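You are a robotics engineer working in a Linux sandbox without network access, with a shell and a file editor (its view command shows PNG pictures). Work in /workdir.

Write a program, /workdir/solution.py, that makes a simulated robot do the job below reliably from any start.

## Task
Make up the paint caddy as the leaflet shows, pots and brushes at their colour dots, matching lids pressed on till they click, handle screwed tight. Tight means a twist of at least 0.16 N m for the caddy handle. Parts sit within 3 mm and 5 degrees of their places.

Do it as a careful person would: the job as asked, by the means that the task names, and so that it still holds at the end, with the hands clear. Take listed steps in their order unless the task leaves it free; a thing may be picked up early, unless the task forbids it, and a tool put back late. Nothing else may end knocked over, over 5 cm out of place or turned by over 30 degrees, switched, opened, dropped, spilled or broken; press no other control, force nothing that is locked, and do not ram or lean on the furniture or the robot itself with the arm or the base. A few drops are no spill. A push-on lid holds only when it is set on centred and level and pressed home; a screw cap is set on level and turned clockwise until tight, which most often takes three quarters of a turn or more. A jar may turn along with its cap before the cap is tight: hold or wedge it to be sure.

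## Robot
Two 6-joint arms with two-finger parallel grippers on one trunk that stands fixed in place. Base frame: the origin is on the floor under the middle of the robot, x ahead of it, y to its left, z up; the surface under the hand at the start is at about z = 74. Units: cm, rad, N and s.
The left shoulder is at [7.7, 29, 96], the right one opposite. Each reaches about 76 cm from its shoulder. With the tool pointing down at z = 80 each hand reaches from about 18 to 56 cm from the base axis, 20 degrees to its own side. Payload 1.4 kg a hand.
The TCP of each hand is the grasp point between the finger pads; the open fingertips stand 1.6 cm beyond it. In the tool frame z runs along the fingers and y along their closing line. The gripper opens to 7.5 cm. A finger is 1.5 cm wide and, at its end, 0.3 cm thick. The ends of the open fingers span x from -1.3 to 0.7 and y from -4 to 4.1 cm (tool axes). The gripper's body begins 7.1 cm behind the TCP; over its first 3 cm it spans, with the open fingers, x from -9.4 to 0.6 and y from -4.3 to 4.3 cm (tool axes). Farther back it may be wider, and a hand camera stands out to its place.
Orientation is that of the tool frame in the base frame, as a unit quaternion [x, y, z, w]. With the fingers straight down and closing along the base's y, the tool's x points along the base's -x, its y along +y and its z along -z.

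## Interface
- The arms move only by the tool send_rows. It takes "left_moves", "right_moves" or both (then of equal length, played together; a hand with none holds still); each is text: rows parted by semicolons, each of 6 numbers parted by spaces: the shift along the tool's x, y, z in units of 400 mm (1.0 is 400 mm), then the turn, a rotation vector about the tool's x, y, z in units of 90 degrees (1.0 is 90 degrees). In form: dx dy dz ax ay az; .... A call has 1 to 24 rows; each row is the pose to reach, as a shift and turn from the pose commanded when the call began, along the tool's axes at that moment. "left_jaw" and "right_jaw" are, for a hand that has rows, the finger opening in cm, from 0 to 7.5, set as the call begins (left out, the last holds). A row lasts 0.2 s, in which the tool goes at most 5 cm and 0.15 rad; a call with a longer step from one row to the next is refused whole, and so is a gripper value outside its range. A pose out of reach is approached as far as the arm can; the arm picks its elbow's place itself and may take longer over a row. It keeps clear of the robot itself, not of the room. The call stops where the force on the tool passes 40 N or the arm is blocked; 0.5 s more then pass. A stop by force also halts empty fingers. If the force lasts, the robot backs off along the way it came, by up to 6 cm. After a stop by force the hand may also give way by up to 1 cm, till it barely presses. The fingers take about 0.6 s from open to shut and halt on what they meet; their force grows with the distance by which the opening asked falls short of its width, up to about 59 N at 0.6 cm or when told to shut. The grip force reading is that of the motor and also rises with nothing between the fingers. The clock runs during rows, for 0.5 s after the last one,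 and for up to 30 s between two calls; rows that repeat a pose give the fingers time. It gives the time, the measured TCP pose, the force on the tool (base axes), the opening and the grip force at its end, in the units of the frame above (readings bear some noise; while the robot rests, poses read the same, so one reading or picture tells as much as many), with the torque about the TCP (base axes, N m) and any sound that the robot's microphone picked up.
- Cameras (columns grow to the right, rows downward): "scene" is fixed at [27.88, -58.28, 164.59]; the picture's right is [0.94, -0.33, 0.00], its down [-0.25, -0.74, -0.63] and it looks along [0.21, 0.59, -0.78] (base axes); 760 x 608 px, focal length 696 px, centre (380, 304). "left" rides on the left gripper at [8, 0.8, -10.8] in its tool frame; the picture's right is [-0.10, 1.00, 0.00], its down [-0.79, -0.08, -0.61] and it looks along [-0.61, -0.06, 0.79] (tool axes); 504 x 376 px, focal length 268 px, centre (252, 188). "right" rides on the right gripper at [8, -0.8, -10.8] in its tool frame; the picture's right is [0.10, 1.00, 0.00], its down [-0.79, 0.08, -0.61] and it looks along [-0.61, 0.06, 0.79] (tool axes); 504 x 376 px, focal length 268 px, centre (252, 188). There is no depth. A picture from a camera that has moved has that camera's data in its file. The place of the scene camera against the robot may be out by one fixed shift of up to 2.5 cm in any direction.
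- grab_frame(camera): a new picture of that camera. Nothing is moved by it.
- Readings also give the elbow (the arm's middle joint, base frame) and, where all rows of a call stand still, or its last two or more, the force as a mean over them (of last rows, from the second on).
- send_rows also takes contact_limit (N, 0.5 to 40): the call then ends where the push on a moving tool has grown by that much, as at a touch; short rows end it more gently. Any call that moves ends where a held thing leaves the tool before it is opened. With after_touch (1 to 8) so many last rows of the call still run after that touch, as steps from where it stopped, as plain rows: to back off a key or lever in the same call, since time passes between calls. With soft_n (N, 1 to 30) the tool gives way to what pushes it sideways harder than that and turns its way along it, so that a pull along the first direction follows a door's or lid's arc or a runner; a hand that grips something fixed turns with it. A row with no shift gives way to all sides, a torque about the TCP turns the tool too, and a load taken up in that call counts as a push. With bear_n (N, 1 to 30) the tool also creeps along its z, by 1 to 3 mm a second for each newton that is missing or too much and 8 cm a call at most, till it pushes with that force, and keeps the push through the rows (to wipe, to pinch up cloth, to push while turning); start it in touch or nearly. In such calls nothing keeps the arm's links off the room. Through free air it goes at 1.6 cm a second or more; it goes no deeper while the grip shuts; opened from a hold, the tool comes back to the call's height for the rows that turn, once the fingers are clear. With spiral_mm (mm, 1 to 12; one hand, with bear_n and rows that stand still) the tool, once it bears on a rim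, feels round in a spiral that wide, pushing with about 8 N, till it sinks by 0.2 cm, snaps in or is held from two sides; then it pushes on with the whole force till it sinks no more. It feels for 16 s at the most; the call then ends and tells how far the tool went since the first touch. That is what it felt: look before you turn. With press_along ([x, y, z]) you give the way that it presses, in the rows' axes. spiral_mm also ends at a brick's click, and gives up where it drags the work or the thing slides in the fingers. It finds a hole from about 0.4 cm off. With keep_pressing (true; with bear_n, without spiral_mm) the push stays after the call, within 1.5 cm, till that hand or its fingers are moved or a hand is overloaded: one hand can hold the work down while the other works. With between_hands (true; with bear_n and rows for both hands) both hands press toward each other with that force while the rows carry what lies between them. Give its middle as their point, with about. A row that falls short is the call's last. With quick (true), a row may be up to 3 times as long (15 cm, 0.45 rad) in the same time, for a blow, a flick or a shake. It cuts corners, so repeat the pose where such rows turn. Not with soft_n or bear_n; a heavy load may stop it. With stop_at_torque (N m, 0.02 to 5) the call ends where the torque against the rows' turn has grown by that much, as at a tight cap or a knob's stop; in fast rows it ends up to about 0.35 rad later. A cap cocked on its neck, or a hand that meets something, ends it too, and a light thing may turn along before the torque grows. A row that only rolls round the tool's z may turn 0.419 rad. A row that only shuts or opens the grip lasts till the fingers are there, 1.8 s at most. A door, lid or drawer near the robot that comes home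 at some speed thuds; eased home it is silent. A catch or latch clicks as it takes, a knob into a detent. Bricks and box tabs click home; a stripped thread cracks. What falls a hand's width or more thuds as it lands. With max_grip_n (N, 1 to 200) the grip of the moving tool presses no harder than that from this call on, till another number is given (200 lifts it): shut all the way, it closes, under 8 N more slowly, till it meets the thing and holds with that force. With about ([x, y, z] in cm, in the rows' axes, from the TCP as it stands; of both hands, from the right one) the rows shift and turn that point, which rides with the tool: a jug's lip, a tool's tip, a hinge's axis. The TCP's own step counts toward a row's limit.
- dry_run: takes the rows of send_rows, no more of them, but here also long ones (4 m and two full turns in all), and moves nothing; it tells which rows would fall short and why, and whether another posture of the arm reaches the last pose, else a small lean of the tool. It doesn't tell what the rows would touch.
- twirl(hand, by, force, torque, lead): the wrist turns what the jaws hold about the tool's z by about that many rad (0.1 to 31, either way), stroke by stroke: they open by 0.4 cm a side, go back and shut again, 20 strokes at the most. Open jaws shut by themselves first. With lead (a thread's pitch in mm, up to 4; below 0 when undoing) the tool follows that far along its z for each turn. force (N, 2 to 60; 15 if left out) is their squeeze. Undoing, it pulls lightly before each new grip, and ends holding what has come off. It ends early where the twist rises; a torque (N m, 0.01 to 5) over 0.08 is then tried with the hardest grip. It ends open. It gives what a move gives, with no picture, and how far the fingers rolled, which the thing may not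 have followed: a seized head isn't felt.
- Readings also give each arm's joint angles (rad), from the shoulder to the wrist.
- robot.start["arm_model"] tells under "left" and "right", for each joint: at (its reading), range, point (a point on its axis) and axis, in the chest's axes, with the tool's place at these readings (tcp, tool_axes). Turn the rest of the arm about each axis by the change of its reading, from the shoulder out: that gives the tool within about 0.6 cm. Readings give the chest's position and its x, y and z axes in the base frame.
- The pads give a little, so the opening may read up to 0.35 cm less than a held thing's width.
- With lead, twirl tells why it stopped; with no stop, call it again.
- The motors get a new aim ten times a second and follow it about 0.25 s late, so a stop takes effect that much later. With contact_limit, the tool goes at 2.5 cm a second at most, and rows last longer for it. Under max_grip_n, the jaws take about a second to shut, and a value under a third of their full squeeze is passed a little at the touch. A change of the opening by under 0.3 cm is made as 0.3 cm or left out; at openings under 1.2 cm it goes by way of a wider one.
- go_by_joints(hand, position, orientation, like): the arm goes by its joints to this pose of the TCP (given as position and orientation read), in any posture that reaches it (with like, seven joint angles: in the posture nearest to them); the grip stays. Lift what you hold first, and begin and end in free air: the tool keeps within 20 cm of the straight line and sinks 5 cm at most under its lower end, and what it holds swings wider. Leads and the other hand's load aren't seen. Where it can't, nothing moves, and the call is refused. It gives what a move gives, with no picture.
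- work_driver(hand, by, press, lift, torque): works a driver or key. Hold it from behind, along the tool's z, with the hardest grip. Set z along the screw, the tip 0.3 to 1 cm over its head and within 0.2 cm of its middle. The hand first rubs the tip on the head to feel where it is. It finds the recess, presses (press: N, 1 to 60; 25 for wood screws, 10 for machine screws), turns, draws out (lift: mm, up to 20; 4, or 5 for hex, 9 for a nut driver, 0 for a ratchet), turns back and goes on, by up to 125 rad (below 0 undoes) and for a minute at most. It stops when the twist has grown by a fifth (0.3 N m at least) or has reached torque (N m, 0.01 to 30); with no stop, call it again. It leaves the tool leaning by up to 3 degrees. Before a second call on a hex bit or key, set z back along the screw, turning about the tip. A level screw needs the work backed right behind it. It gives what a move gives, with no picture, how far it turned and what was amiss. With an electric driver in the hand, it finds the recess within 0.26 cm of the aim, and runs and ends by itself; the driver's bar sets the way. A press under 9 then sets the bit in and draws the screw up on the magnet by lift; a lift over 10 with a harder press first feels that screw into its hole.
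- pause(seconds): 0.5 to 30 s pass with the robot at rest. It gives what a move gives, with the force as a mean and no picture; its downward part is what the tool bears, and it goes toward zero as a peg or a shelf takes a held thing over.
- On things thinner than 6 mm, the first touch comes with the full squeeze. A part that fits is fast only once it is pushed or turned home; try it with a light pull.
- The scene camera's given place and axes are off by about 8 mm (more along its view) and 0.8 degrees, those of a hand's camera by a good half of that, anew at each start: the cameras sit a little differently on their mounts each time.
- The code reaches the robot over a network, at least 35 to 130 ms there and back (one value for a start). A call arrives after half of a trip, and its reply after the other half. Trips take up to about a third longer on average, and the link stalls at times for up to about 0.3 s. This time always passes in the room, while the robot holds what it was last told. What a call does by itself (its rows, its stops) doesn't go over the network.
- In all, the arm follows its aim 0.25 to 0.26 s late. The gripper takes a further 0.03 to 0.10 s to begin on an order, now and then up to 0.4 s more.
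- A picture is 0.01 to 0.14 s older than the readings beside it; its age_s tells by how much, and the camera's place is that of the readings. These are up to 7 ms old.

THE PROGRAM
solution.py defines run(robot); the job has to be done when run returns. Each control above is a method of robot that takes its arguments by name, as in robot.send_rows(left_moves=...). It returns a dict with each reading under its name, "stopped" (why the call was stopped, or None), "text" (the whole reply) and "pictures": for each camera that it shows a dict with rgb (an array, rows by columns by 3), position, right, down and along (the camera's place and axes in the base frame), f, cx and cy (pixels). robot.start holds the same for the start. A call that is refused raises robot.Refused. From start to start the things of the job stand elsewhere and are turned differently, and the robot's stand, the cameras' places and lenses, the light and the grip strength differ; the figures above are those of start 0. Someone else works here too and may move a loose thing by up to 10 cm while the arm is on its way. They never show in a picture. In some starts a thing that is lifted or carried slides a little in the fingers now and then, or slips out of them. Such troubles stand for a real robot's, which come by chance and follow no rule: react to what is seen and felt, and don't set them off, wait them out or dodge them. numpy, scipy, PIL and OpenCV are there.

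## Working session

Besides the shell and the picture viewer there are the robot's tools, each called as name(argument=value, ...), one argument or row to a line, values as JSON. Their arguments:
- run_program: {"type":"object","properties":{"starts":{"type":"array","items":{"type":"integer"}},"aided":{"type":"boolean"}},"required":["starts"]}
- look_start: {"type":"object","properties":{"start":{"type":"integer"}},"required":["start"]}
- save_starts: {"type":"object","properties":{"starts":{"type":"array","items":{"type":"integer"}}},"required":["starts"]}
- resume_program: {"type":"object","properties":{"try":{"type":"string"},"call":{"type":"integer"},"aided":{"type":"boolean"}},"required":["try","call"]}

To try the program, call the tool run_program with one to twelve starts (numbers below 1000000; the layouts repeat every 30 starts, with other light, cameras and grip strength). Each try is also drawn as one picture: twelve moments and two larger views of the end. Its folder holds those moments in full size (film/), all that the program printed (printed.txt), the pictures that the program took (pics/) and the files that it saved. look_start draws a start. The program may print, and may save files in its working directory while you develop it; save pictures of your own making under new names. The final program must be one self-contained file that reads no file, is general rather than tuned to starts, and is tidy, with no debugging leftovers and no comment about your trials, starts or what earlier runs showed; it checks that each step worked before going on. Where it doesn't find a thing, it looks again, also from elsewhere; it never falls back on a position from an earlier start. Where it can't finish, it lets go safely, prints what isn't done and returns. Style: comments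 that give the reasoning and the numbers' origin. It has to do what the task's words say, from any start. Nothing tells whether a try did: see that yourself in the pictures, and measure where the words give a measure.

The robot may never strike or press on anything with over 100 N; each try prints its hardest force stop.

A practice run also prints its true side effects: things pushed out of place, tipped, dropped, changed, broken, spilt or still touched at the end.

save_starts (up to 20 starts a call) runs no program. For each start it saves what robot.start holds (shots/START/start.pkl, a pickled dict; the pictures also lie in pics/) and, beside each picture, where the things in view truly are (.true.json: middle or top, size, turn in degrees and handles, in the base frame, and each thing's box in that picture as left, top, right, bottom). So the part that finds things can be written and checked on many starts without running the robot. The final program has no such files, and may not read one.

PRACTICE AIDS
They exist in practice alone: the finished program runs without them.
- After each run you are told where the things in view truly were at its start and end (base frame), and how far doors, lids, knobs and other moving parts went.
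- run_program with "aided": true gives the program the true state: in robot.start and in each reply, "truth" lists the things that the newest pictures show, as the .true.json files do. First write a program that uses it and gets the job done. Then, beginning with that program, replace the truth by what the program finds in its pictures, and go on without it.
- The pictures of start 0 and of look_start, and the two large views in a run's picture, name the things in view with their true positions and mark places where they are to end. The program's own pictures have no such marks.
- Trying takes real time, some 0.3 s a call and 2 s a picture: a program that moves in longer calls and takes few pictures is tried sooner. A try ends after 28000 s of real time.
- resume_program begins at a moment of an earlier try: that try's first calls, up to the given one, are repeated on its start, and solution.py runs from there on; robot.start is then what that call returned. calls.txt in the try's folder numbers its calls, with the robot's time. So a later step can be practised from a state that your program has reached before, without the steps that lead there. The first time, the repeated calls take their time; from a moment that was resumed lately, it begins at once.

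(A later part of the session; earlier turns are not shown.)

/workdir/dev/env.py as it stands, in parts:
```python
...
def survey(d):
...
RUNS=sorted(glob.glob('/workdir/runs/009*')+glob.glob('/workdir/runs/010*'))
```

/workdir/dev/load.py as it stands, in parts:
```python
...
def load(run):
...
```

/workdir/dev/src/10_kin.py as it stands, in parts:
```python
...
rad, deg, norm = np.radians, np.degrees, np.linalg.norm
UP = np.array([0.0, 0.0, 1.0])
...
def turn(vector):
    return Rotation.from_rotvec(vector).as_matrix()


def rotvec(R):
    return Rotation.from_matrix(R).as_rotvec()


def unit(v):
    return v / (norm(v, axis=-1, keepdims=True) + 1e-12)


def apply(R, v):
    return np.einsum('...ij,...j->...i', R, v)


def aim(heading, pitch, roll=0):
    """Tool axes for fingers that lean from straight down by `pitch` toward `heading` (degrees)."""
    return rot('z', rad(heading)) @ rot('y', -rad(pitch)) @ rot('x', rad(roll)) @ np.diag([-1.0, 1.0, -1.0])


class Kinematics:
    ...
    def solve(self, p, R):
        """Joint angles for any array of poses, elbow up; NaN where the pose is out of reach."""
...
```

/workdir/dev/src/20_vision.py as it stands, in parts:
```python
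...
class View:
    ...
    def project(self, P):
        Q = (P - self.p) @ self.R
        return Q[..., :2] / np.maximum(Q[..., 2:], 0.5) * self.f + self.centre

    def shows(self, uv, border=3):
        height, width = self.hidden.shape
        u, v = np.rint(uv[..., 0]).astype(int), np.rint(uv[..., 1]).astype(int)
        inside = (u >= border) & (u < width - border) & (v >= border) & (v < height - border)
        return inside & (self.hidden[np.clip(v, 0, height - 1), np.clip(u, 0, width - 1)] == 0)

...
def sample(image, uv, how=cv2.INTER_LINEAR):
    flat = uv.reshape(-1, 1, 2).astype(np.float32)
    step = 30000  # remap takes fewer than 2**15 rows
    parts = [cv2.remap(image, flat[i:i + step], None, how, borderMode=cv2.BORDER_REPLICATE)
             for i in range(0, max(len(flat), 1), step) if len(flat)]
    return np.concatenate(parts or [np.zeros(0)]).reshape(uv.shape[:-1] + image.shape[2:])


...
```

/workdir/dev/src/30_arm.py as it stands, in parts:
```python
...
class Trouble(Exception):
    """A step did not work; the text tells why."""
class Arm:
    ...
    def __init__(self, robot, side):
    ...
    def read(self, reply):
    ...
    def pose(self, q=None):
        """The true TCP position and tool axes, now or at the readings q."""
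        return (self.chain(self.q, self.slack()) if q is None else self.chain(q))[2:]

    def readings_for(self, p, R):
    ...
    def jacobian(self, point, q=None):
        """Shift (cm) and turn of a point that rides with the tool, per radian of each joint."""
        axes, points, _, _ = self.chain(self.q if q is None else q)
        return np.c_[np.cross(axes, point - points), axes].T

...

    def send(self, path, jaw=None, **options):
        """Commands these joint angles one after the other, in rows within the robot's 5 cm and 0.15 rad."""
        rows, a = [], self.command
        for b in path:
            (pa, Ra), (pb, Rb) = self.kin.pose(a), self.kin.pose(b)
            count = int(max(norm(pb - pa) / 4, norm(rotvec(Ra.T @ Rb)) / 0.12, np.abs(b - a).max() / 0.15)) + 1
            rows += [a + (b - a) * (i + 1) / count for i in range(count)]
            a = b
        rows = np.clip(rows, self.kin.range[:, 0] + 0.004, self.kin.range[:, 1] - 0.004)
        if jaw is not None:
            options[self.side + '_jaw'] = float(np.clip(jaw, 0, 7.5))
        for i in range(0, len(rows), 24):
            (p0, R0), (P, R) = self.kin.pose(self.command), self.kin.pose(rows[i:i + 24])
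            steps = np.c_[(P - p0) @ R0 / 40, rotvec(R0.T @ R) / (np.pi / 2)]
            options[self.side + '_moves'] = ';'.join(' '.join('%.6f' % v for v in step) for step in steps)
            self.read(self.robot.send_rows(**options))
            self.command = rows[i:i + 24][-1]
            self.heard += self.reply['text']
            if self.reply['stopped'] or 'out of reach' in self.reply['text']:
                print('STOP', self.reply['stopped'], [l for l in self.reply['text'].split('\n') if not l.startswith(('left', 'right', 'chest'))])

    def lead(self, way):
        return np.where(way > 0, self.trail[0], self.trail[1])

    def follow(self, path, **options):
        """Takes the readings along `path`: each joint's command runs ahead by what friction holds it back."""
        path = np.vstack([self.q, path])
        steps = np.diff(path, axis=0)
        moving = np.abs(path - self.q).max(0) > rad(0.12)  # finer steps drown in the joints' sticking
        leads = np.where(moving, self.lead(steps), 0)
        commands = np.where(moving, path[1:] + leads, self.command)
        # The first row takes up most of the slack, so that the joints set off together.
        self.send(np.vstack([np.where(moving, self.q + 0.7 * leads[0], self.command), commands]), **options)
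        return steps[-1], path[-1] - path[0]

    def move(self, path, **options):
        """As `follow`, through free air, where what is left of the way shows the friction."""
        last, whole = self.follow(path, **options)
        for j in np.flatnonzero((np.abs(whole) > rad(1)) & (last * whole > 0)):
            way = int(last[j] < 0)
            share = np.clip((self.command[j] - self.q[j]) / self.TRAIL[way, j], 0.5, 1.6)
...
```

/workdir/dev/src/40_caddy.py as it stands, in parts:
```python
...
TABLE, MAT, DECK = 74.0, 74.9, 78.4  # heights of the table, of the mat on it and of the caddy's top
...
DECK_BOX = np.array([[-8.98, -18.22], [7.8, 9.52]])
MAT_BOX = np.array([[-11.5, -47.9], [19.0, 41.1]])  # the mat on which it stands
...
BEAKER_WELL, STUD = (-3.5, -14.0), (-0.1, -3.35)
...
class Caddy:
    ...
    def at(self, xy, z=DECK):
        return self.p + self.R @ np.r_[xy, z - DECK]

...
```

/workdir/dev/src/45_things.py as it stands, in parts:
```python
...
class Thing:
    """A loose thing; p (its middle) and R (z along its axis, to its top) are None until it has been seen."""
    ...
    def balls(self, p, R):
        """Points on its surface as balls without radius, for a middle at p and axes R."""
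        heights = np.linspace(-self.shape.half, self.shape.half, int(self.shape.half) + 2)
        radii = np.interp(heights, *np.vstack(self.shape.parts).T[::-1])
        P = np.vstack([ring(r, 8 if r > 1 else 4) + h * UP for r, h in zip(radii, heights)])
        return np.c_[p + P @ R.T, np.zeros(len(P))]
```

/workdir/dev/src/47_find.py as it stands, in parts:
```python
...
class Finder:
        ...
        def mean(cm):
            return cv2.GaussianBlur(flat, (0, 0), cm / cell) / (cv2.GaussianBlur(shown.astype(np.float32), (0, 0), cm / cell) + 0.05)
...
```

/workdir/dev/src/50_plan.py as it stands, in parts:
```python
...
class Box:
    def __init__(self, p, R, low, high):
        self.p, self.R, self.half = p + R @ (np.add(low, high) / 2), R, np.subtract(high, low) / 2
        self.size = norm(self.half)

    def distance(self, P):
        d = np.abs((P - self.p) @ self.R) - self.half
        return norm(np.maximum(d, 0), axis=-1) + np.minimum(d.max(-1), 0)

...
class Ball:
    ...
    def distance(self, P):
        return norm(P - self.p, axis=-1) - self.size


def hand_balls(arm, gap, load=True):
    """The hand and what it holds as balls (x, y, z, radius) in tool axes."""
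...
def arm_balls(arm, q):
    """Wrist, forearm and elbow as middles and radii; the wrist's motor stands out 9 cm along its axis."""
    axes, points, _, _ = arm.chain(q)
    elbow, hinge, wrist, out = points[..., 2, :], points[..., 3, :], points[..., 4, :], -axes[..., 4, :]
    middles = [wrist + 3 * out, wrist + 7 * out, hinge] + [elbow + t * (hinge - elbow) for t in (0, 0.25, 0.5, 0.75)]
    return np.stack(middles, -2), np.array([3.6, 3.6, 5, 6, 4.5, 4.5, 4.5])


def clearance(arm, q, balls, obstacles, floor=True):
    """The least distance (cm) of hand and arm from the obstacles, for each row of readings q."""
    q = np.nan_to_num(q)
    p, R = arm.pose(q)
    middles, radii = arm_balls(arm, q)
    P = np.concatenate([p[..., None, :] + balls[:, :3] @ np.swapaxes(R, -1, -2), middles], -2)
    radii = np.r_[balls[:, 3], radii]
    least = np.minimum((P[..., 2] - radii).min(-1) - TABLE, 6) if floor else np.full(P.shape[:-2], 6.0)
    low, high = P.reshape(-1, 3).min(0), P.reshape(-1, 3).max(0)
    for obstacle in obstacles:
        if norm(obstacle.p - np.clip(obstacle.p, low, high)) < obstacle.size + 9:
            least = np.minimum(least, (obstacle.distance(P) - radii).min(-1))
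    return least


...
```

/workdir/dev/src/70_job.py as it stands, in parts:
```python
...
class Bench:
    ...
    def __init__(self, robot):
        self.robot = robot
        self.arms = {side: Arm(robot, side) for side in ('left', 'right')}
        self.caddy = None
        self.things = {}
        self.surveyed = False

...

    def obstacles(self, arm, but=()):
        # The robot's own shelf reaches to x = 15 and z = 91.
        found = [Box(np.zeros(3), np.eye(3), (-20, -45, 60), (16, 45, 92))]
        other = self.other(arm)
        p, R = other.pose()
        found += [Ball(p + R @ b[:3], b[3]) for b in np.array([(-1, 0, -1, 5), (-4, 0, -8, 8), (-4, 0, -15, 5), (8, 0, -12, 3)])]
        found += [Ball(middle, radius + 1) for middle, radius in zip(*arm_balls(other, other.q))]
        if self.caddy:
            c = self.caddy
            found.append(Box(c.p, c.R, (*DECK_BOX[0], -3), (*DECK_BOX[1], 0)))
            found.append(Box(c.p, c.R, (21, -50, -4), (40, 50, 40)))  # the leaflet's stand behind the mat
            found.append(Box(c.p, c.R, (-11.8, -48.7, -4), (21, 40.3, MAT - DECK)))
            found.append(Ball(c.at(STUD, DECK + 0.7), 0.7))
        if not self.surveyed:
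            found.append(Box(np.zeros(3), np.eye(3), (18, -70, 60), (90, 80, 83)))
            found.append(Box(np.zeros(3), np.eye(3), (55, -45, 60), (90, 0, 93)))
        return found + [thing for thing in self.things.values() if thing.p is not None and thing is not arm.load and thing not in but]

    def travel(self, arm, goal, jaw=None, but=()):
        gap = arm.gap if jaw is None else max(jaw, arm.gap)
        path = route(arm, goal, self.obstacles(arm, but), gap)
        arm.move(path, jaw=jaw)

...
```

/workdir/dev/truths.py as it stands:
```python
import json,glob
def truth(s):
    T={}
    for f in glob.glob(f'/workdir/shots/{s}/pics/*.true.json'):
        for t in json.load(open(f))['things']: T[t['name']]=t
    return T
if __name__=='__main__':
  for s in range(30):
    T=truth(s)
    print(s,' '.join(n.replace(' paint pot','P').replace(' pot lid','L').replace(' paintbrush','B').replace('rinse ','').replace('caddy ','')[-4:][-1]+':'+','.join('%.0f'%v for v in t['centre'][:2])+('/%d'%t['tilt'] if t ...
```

View /workdir/v/m.png

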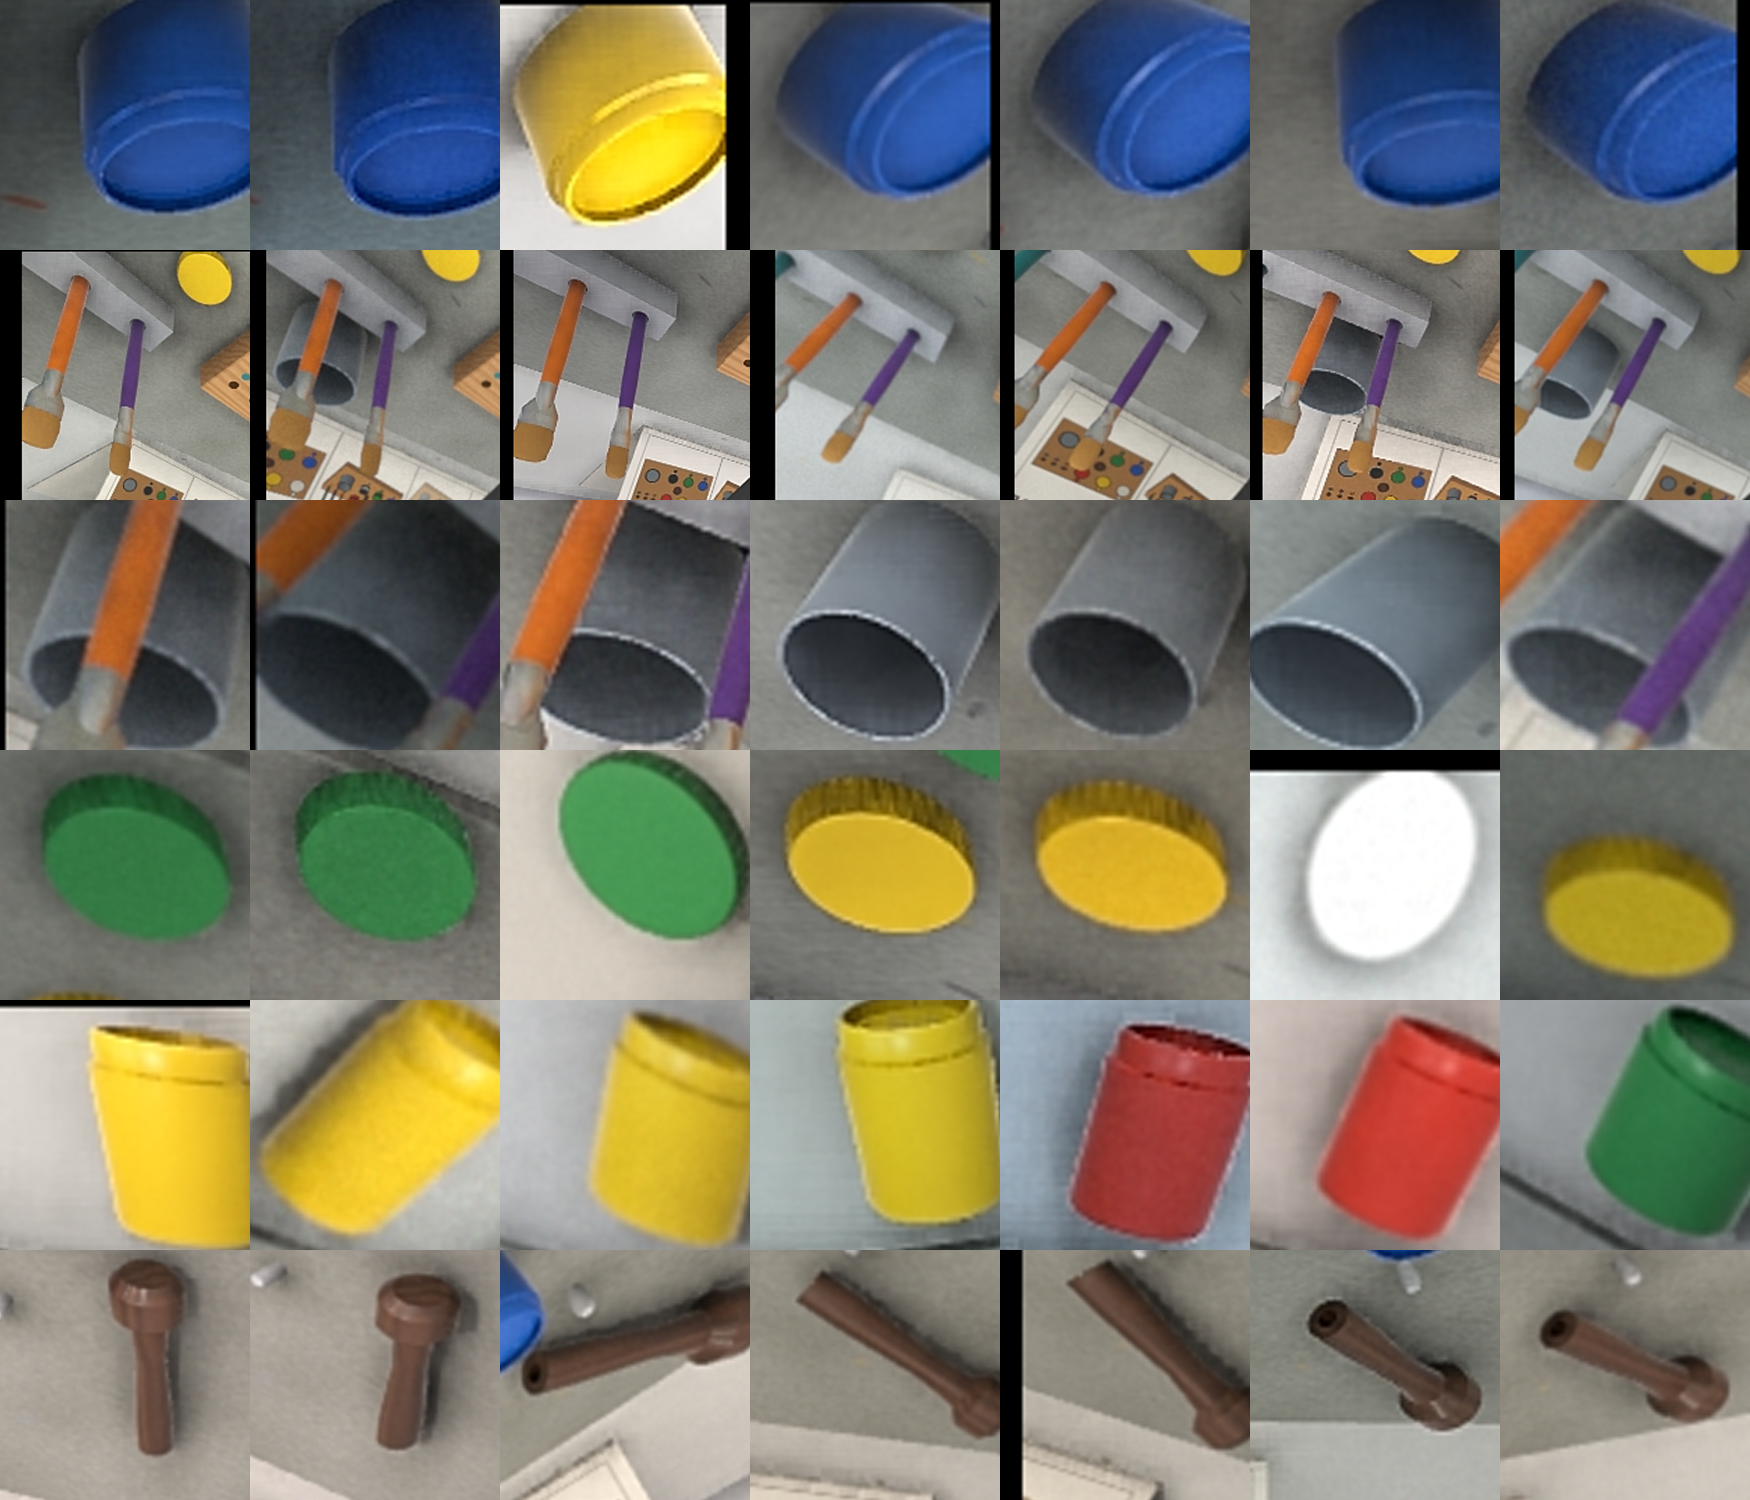

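```bash
cd /workdir/dev && python - <<'E'
import re
s=open('src/30_arm.py').read()
a=s.index("    def send(self, path"); 
s=s[:a]+'''    def send(self, path, jaw=None, **options):
        """Commands these joint angles one after the other, in rows within the robot's 5 cm and 0.15 rad."""
        rows, a = [], self.command
        for b in path:
            (pa, Ra), (pb, Rb) = self.kin.pose(a), self.kin.pose(b)
            count = int(max(norm(pb - pa) / 4, norm(rotvec(Ra.T @ Rb)) / 0.12, np.abs(b - a).max() / 0.15)) + 1
            rows += [a + (b - a) * (i + 1) / count for i in range(count)]
            a = b
        rows = np.clip(rows, self.kin.range[:, 0] + 0.004, self.kin.range[:, 1] - 0.004)
        rows[:, 2] = np.maximum(rows[:, 2], self.kin.bend + 0.12)  # a straight elbow would make the robot cut the row short
        if jaw is not None:
            options[self.side + '_jaw'] = float(np.clip(jaw, 0, 7.5))
        for i in range(0, len(rows), 24):
            (p0, R0), (P, R) = self.kin.pose(self.command), self.kin.pose(rows[i:i + 24])
            steps = np.c_[(P - p0) @ R0 / 40, rotvec(R0.T @ R) / (np.pi / 2)]
            options[self.side + '_moves'] = ';'.join(' '.join('%.6f' % v for v in step) for step in steps)
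            self.read(self.robot.send_rows(**options))
            self.command = rows[i:i + 24][-1]
            self.heard += self.reply['text']
            if self.reply['stopped'] or 'out of reach' in self.reply['text']:
                why = self.reply['stopped'] or 'out of reach'
                self.reset_command()
                raise Trouble('the %s arm was stopped: %s' % (self.side, why))

    def reset_command(self):
        """After a stop the robot has changed its command in a way that isn't told; a joint move sets it anew."""
        p, R = self.kin.pose(self.q)
        self.command = self.q.copy()
        for rise in (0.3, 1.5):
            goal = self.kin.solve(p + rise * UP, R)
            try:
                self.read(self.robot.go_by_joints(hand=self.side, position=list(p + rise * UP), like=self.reply[self.side + '_joint angles'],
                                                  orientation=list(Rotation.from_matrix(R).as_quat())))
            except self.robot.Refused:
                continue
            self.command = self.q.copy() if np.isnan(goal).any() else goal
            return

    def lead(self, way):
        """What friction holds each joint back by, for ways from -1 (down) to 1 (up)."""
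        return self.trail.mean(0) + np.clip(way, -1, 1) * (self.trail[0] - self.trail[1]) / 2

    def move(self, path, **options):
        """Takes the readings along `path` through free air: each joint's command runs ahead by its friction."""
        path = np.vstack([self.q, path])
        steps, whole = np.diff(path, axis=0), path[-1] - path[0]
        moving = np.abs(path - self.q).max(0) > rad(0.12)  # finer steps drown in the joints' sticking
        leads = self.lead(np.sign(steps))
        # A joint that is to stay is left well inside its friction. The first row takes up most of the others' slack,
        # so that they set off together.
        resting = np.clip(self.command, self.q + self.lead(-0.7), self.q + self.lead(0.7))
        self.send(np.where(moving, np.vstack([self.q + self.lead(0.7 * np.sign(steps[0])), path[1:] + leads]), resting), **options)
        for j in np.flatnonzero((np.abs(whole) > rad(1)) & (steps[-1] * whole > 0)):
            way = int(whole[j] < 0)
            share = np.clip((self.command[j] - self.q[j]) / self.TRAIL[way, j], 0.5, 1.6)
            self.trail[way, j] += 0.25 * (share * self.TRAIL[way, j] - self.trail[way, j])

    def press(self, path, point, force, twist=(0, 0, 0), **options):
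        """Goes along `path` in touch with something. The joints are springs, so commands that lie beyond the path by
        torque over stiffness make `point` (tool axes) push with `force` (N) and `twist` (N m): one for all rows, or one each."""
        p, R = self.pose(path)
        wrench = np.c_[np.broadcast_to(force, p.shape) / 100, np.broadcast_to(twist, p.shape)]
        give = np.array([w @ self.jacobian(at, q) for w, at, q in zip(wrench, p + R @ point, path)]) / self.STIFFNESS
        # Friction is made up for in the direction in which a joint moves or, where it hardly does, pushes.
        steps = np.diff(np.vstack([self.q, path]), axis=0)
        self.send(path + give + self.lead(steps / rad(0.1) + 0.5 * np.clip(give / self.TRAIL[0], -1, 1)), **options)

    def relax(self):
        """Takes the push off all joints, where they stand."""
        self.send([self.q + self.lead(0)])

    def path(self, p, R):
        path = self.readings_for(p, R)
        if np.isnan(path).any():
            raise Trouble('the way is out of reach')
        return path

    def line(self, p, R, step=2.0):
        """The readings along a straight way of the tool from where it is to p and R."""
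        p0, R0 = self.pose(self.q)
        w = rotvec(R @ R0.T)
        count = int(max(norm(p - p0) / step, norm(w) / rad(3 * step))) + 1
        t = np.arange(1, count + 1)[:, None] / count
        return self.path(p0 + t * (p - p0), turn(t * w) @ R0)

    def trim(self, point, goal, within, tries=4):
        """Brings `point` (tool axes) over or under `goal`. The big joints stick by 2 to 3 mm at the hand and the wrist's
        by a third of that, so the wrist does it alone where it can."""
        for _ in range(tries):
            p, R = self.pose()
            miss = (goal - p - R @ point)[:2]
            if norm(miss) < within:
                return
            J = self.jacobian(p + R @ point)[:2]
            best = (np.inf,)
            for joints in ([3], [4], [3, 4], [1, 4], [2, 4], [0, 3], [0, 1], [0, 2]):
                step = np.zeros(6)
                step[joints] = np.linalg.lstsq(J[:, joints], miss, rcond=None)[0]
                full = self.jacobian(p + R @ point)
                cost = (norm(J @ step - miss) ** 2 + np.sum((J[:, joints] * rad(0.2)) ** 2)
                        + (0.15 * (full[2] @ step)) ** 2 + (0.05 * deg(norm(full[3:] @ step))) ** 2)
                best = min(best, (cost, step), key=lambda option: option[0])
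            self.move([self.q + best[1]])

    def grip(self, jaw, **options):
        self.send([self.command], jaw=jaw, **options)

    # -- what it holds

    def load_pose(self):
        p, R = self.pose()
        return p + R @ self.load.held[0], R @ self.load.held[1]

    def tool_for(self, p, R):
        """Where the tool has to be for its load to have the middle p and the axes R."""
        R = R @ self.load.held[1].T
        return p - R @ self.load.held[0], R
'''
open('src/30_arm.py','w').write(s)

s=open('src/50_plan.py').read()
s=s.replace('''def clearance(arm, q, balls, obstacles, floor=True):
    """The least distance (cm) of hand and arm from the obstacles, for each row of readings q."""''','''def clearance(arm, q, balls, obstacles, reaching=0.0):
    """The least distance (cm) of hand and arm from the obstacles, for each row of readings q.

    When `reaching` for something, the fingertips count as that much farther from the ground than they are.
    """''')
s=s.replace('''    least = np.minimum((P[..., 2] - radii).min(-1) - TABLE, 6) if floor else np.full(P.shape[:-2], 6.0)
    low, high = P.reshape(-1, 3).min(0), P.reshape(-1, 3).max(0)
    for obstacle in obstacles:
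        if norm(obstacle.p - np.clip(obstacle.p, low, high)) < obstacle.size + 9:
            least = np.minimum(least, (obstacle.distance(P) - radii).min(-1))
    return least
''','''    grace = np.r_[reaching * (balls[:, 2] > -2), np.zeros(middles.shape[-2])]
    least = np.minimum((P[..., 2] - radii + grace).min(-1) - TABLE, 6)
    low, high = P.reshape(-1, 3).min(0), P.reshape(-1, 3).max(0)
    for obstacle in obstacles:
        if norm(obstacle.p - np.clip(obstacle.p, low, high)) < obstacle.size + 9:
            least = np.minimum(least, (obstacle.distance(P) - radii + grace * getattr(obstacle, 'ground', 0)).min(-1))
    return least
''')
s=s.replace('''    def __init__(self, p, R, low, high):
        self.p, self.R, self.half = p + R @ (np.add(low, high) / 2), R, np.subtract(high, low) / 2
        self.size = norm(self.half)
''','''    def __init__(self, p, R, low, high, ground=False):
        self.p, self.R, self.half = p + R @ (np.add(low, high) / 2), R, np.subtract(high, low) / 2
        self.size, self.ground = norm(self.half), ground
''')
open('src/50_plan.py','w').write(s)
E
cat > src/55_grasp.py <<'E'


# ---------------------------------------------------------------- choosing grasps

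# All things are round, so a grasp is just how far the fingers lean from the thing's axis (0: from its top, 90: from
# its side); from which side they come (the azimuth) is free, at picking and again at placing.
LEANS = np.arange(-50, 141, 5)
AZIMUTHS = np.arange(0, 360, 10)
Grip = collections.namedtuple('Grip', 'pad tips width force lean lift')
# pad: the point (tool x, z) through which the axis passes. tips: how far the fingertips reach, as a height over the
# thing's middle. width (cm), force (N), the lean that suits it best and the height (cm) it is lifted by at first.
GRIPS = {
    'pot': Grip((0.1, 0.8), -0.3, 3.6, 35, 25, 5),
    'lid': Grip((0.3, 1.25), -0.45, 4.0, 30, 25, 4),
    'beaker': Grip((0.1, 0.7), 0.8, 5.0, 25, 35, 5),
    'brush': Grip((0.1, 0.7), -0.9, 0.9, 50, 65, 6),
    'handle': Grip((0.1, 0.7), 3.3, 3.1, 45, 50, 4),
}
OPENING = 1.6  # how much wider than the thing the fingers come down


def in_hand(thing, lean):
    """The thing's middle and axes in tool axes, for any array of leans."""
    grip = GRIPS[thing.kind]
    R = np.swapaxes(aim(0, lean), -1, -2)
    pad = np.array([grip.pad[0], 0, grip.pad[1]])
    height = grip.tips - (R[..., 2] @ (np.array([(-0.3, 0, 1.6), (0.7, 0, 1.6)]) - pad).T).min(-1)
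    return pad - height[..., None] * R[..., 2], R


def way_out(R):
    """The direction in which the open hand comes and goes: half up, half along the fingers."""
    return unit(UP - R[..., 2])


def postures(arm, thing, p, R, obstacles, tilt=0):
    """For each lean, the cost of the best way to hold the thing at p and R (infinite if there is none) and its azimuth.

    It also has to be possible to come and go, to lift the thing, and to lean it toward the hand by `tilt` degrees.
    """
    grip = GRIPS[thing.kind]
    held = in_hand(thing, LEANS)[0][:, None]
    axes = R @ aim(AZIMUTHS, LEANS[:, None])
    tilted = R @ aim(AZIMUTHS, LEANS[:, None] + tilt)
    tcp = p - apply(axes, held)
    possible = (axes[..., 2, 2] < 0.1) & (np.abs(axes[..., 2, 1]) < 0.55)  # not from below, and closing about level
    tcp, axes, tilted = tcp[possible], axes[possible], tilted[possible]
    q = arm.readings_for(np.stack([tcp, tcp + 2 * way_out(axes), tcp + 5 * way_out(axes), tcp + grip.lift * UP, tcp + 2.5 * UP]),
                         np.stack([axes] * 4 + [tilted]))
    margin = arm.kin.margin(q).min(0)
    room, good = np.zeros(len(tcp)), margin > 0.05
    if good.any():
        room[good] = clearance(arm, q[:, good], hand_balls(arm, grip.width + OPENING, False), obstacles, 0.9).min(0)
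    cost = np.full(possible.shape, np.inf)
    # The arm's model is best near the middle of the wrist's range, and a level closing line slips least.
    cost[possible] = np.where(good & (room > 0.4), 3 * np.maximum(1 - margin / 0.22, 0) ** 2 + 4 * np.maximum(1 - room / 1.4, 0) ** 2
                              + (q[0, :, 4] / 0.9) ** 2 + (q[0, :, 5] / 2) ** 2 + (axes[:, 2, 1] / 0.4) ** 2, np.inf)
    return cost.min(1), AZIMUTHS[cost.argmin(1)]
E
python - <<'E'
s=open('/workdir/dev/src/70_job.py').read()
a=s.index("    def obstacles("); b=s.index("    def travel(")
s=s[:a]+'''    def fixtures(self):
        # The robot's own shelf reaches to x = 15 and z = 91.
        found = [Box(np.zeros(3), np.eye(3), (-20, -45, 60), (16, 45, 92))]
        if self.caddy:
            c = self.caddy
            found.append(Box(c.p, c.R, (*DECK_BOX[0], -4), (*DECK_BOX[1], 0), ground=True))
            found.append(Box(c.p, c.R, (*MAT_BOX[0], -6), (*MAT_BOX[1], MAT - DECK), ground=True))
            found.append(Box(c.p, c.R, (21, -50, -4), (40, 50, 40)))  # the leaflet's stand behind the mat
            found.append(Ball(c.at(STUD, DECK + 0.7), 0.7))
        if not self.surveyed:
            found.append(Box(np.zeros(3), np.eye(3), (18, -70, 60), (90, 80, 83)))
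            found.append(Box(np.zeros(3), np.eye(3), (55, -45, 60), (90, 0, 93)))
        return found + self.rack

    def loose(self, but=()):
        return [thing for thing in self.things.values() if thing.p is not None and thing.held is None and thing not in but]

    def obstacles(self, arm, but=()):
        other = self.other(arm)
        p, R = other.pose()
        found = [Ball(p + R @ b[:3], b[3]) for b in np.array([(-1, 0, -1, 5), (-4, 0, -8, 8), (-4, 0, -15, 5), (8, 0, -12, 3)])]
        found += [Ball(middle, radius + 1) for middle, radius in zip(*arm_balls(other, other.q))]
        return found + self.fixtures() + self.loose(but)

'''+s[b:]
s=s.replace("        self.things = {}\n","        self.things = {(kind, colour): Thing(kind, colour) for kind, colour in KIT}\n        self.rack = []\n")
open('/workdir/dev/src/70_job.py','w').write(s)
E
git mv 2>/dev/null; mv src/70_job.py src/70_bench.py
cat > t16.py <<'E'
from env import *
# rack / peg / mat: orthographic mosaics
ims=[]
for d in RUNS[:1]+RUNS[4:6]:
    b,V,T=survey(d)
    for z,(x0,x1,y0,y1) in ((MAT,(0,24,10,34)),(MAT+3,(-5.5,18.5,-41.4,-17.4))):
        P=b.caddy.p+np.stack(np.meshgrid(np.arange(x1,x0,-.05),np.arange(y1,y0,-.05),[z-DECK],indexing='ij'),-1)[:,:,0]@b.caddy.R.T
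        vs=sorted([v for v in V if v.shows(v.project(P[120:360:20,120:360:20])).mean()>.95],key=lambda v:norm(v.p-P[240,240]))[:2]
        for v in (vs*2)[:2]:
            im=sample(v.rgb,v.project(P),cv2.INTER_CUBIC).clip(0,255).astype(np.uint8).copy()
            for k in range(0,480,40): im[k,::4]=255; im[::4,k]=255
            ims.append(im)
cv2.imwrite('../v/m.png',np.vstack([np.hstack(ims[i:i+4]) for i in range(0,len(ims)-3,4)])[...,::-1])
E
python t16.py
```

```text
(no output)
```

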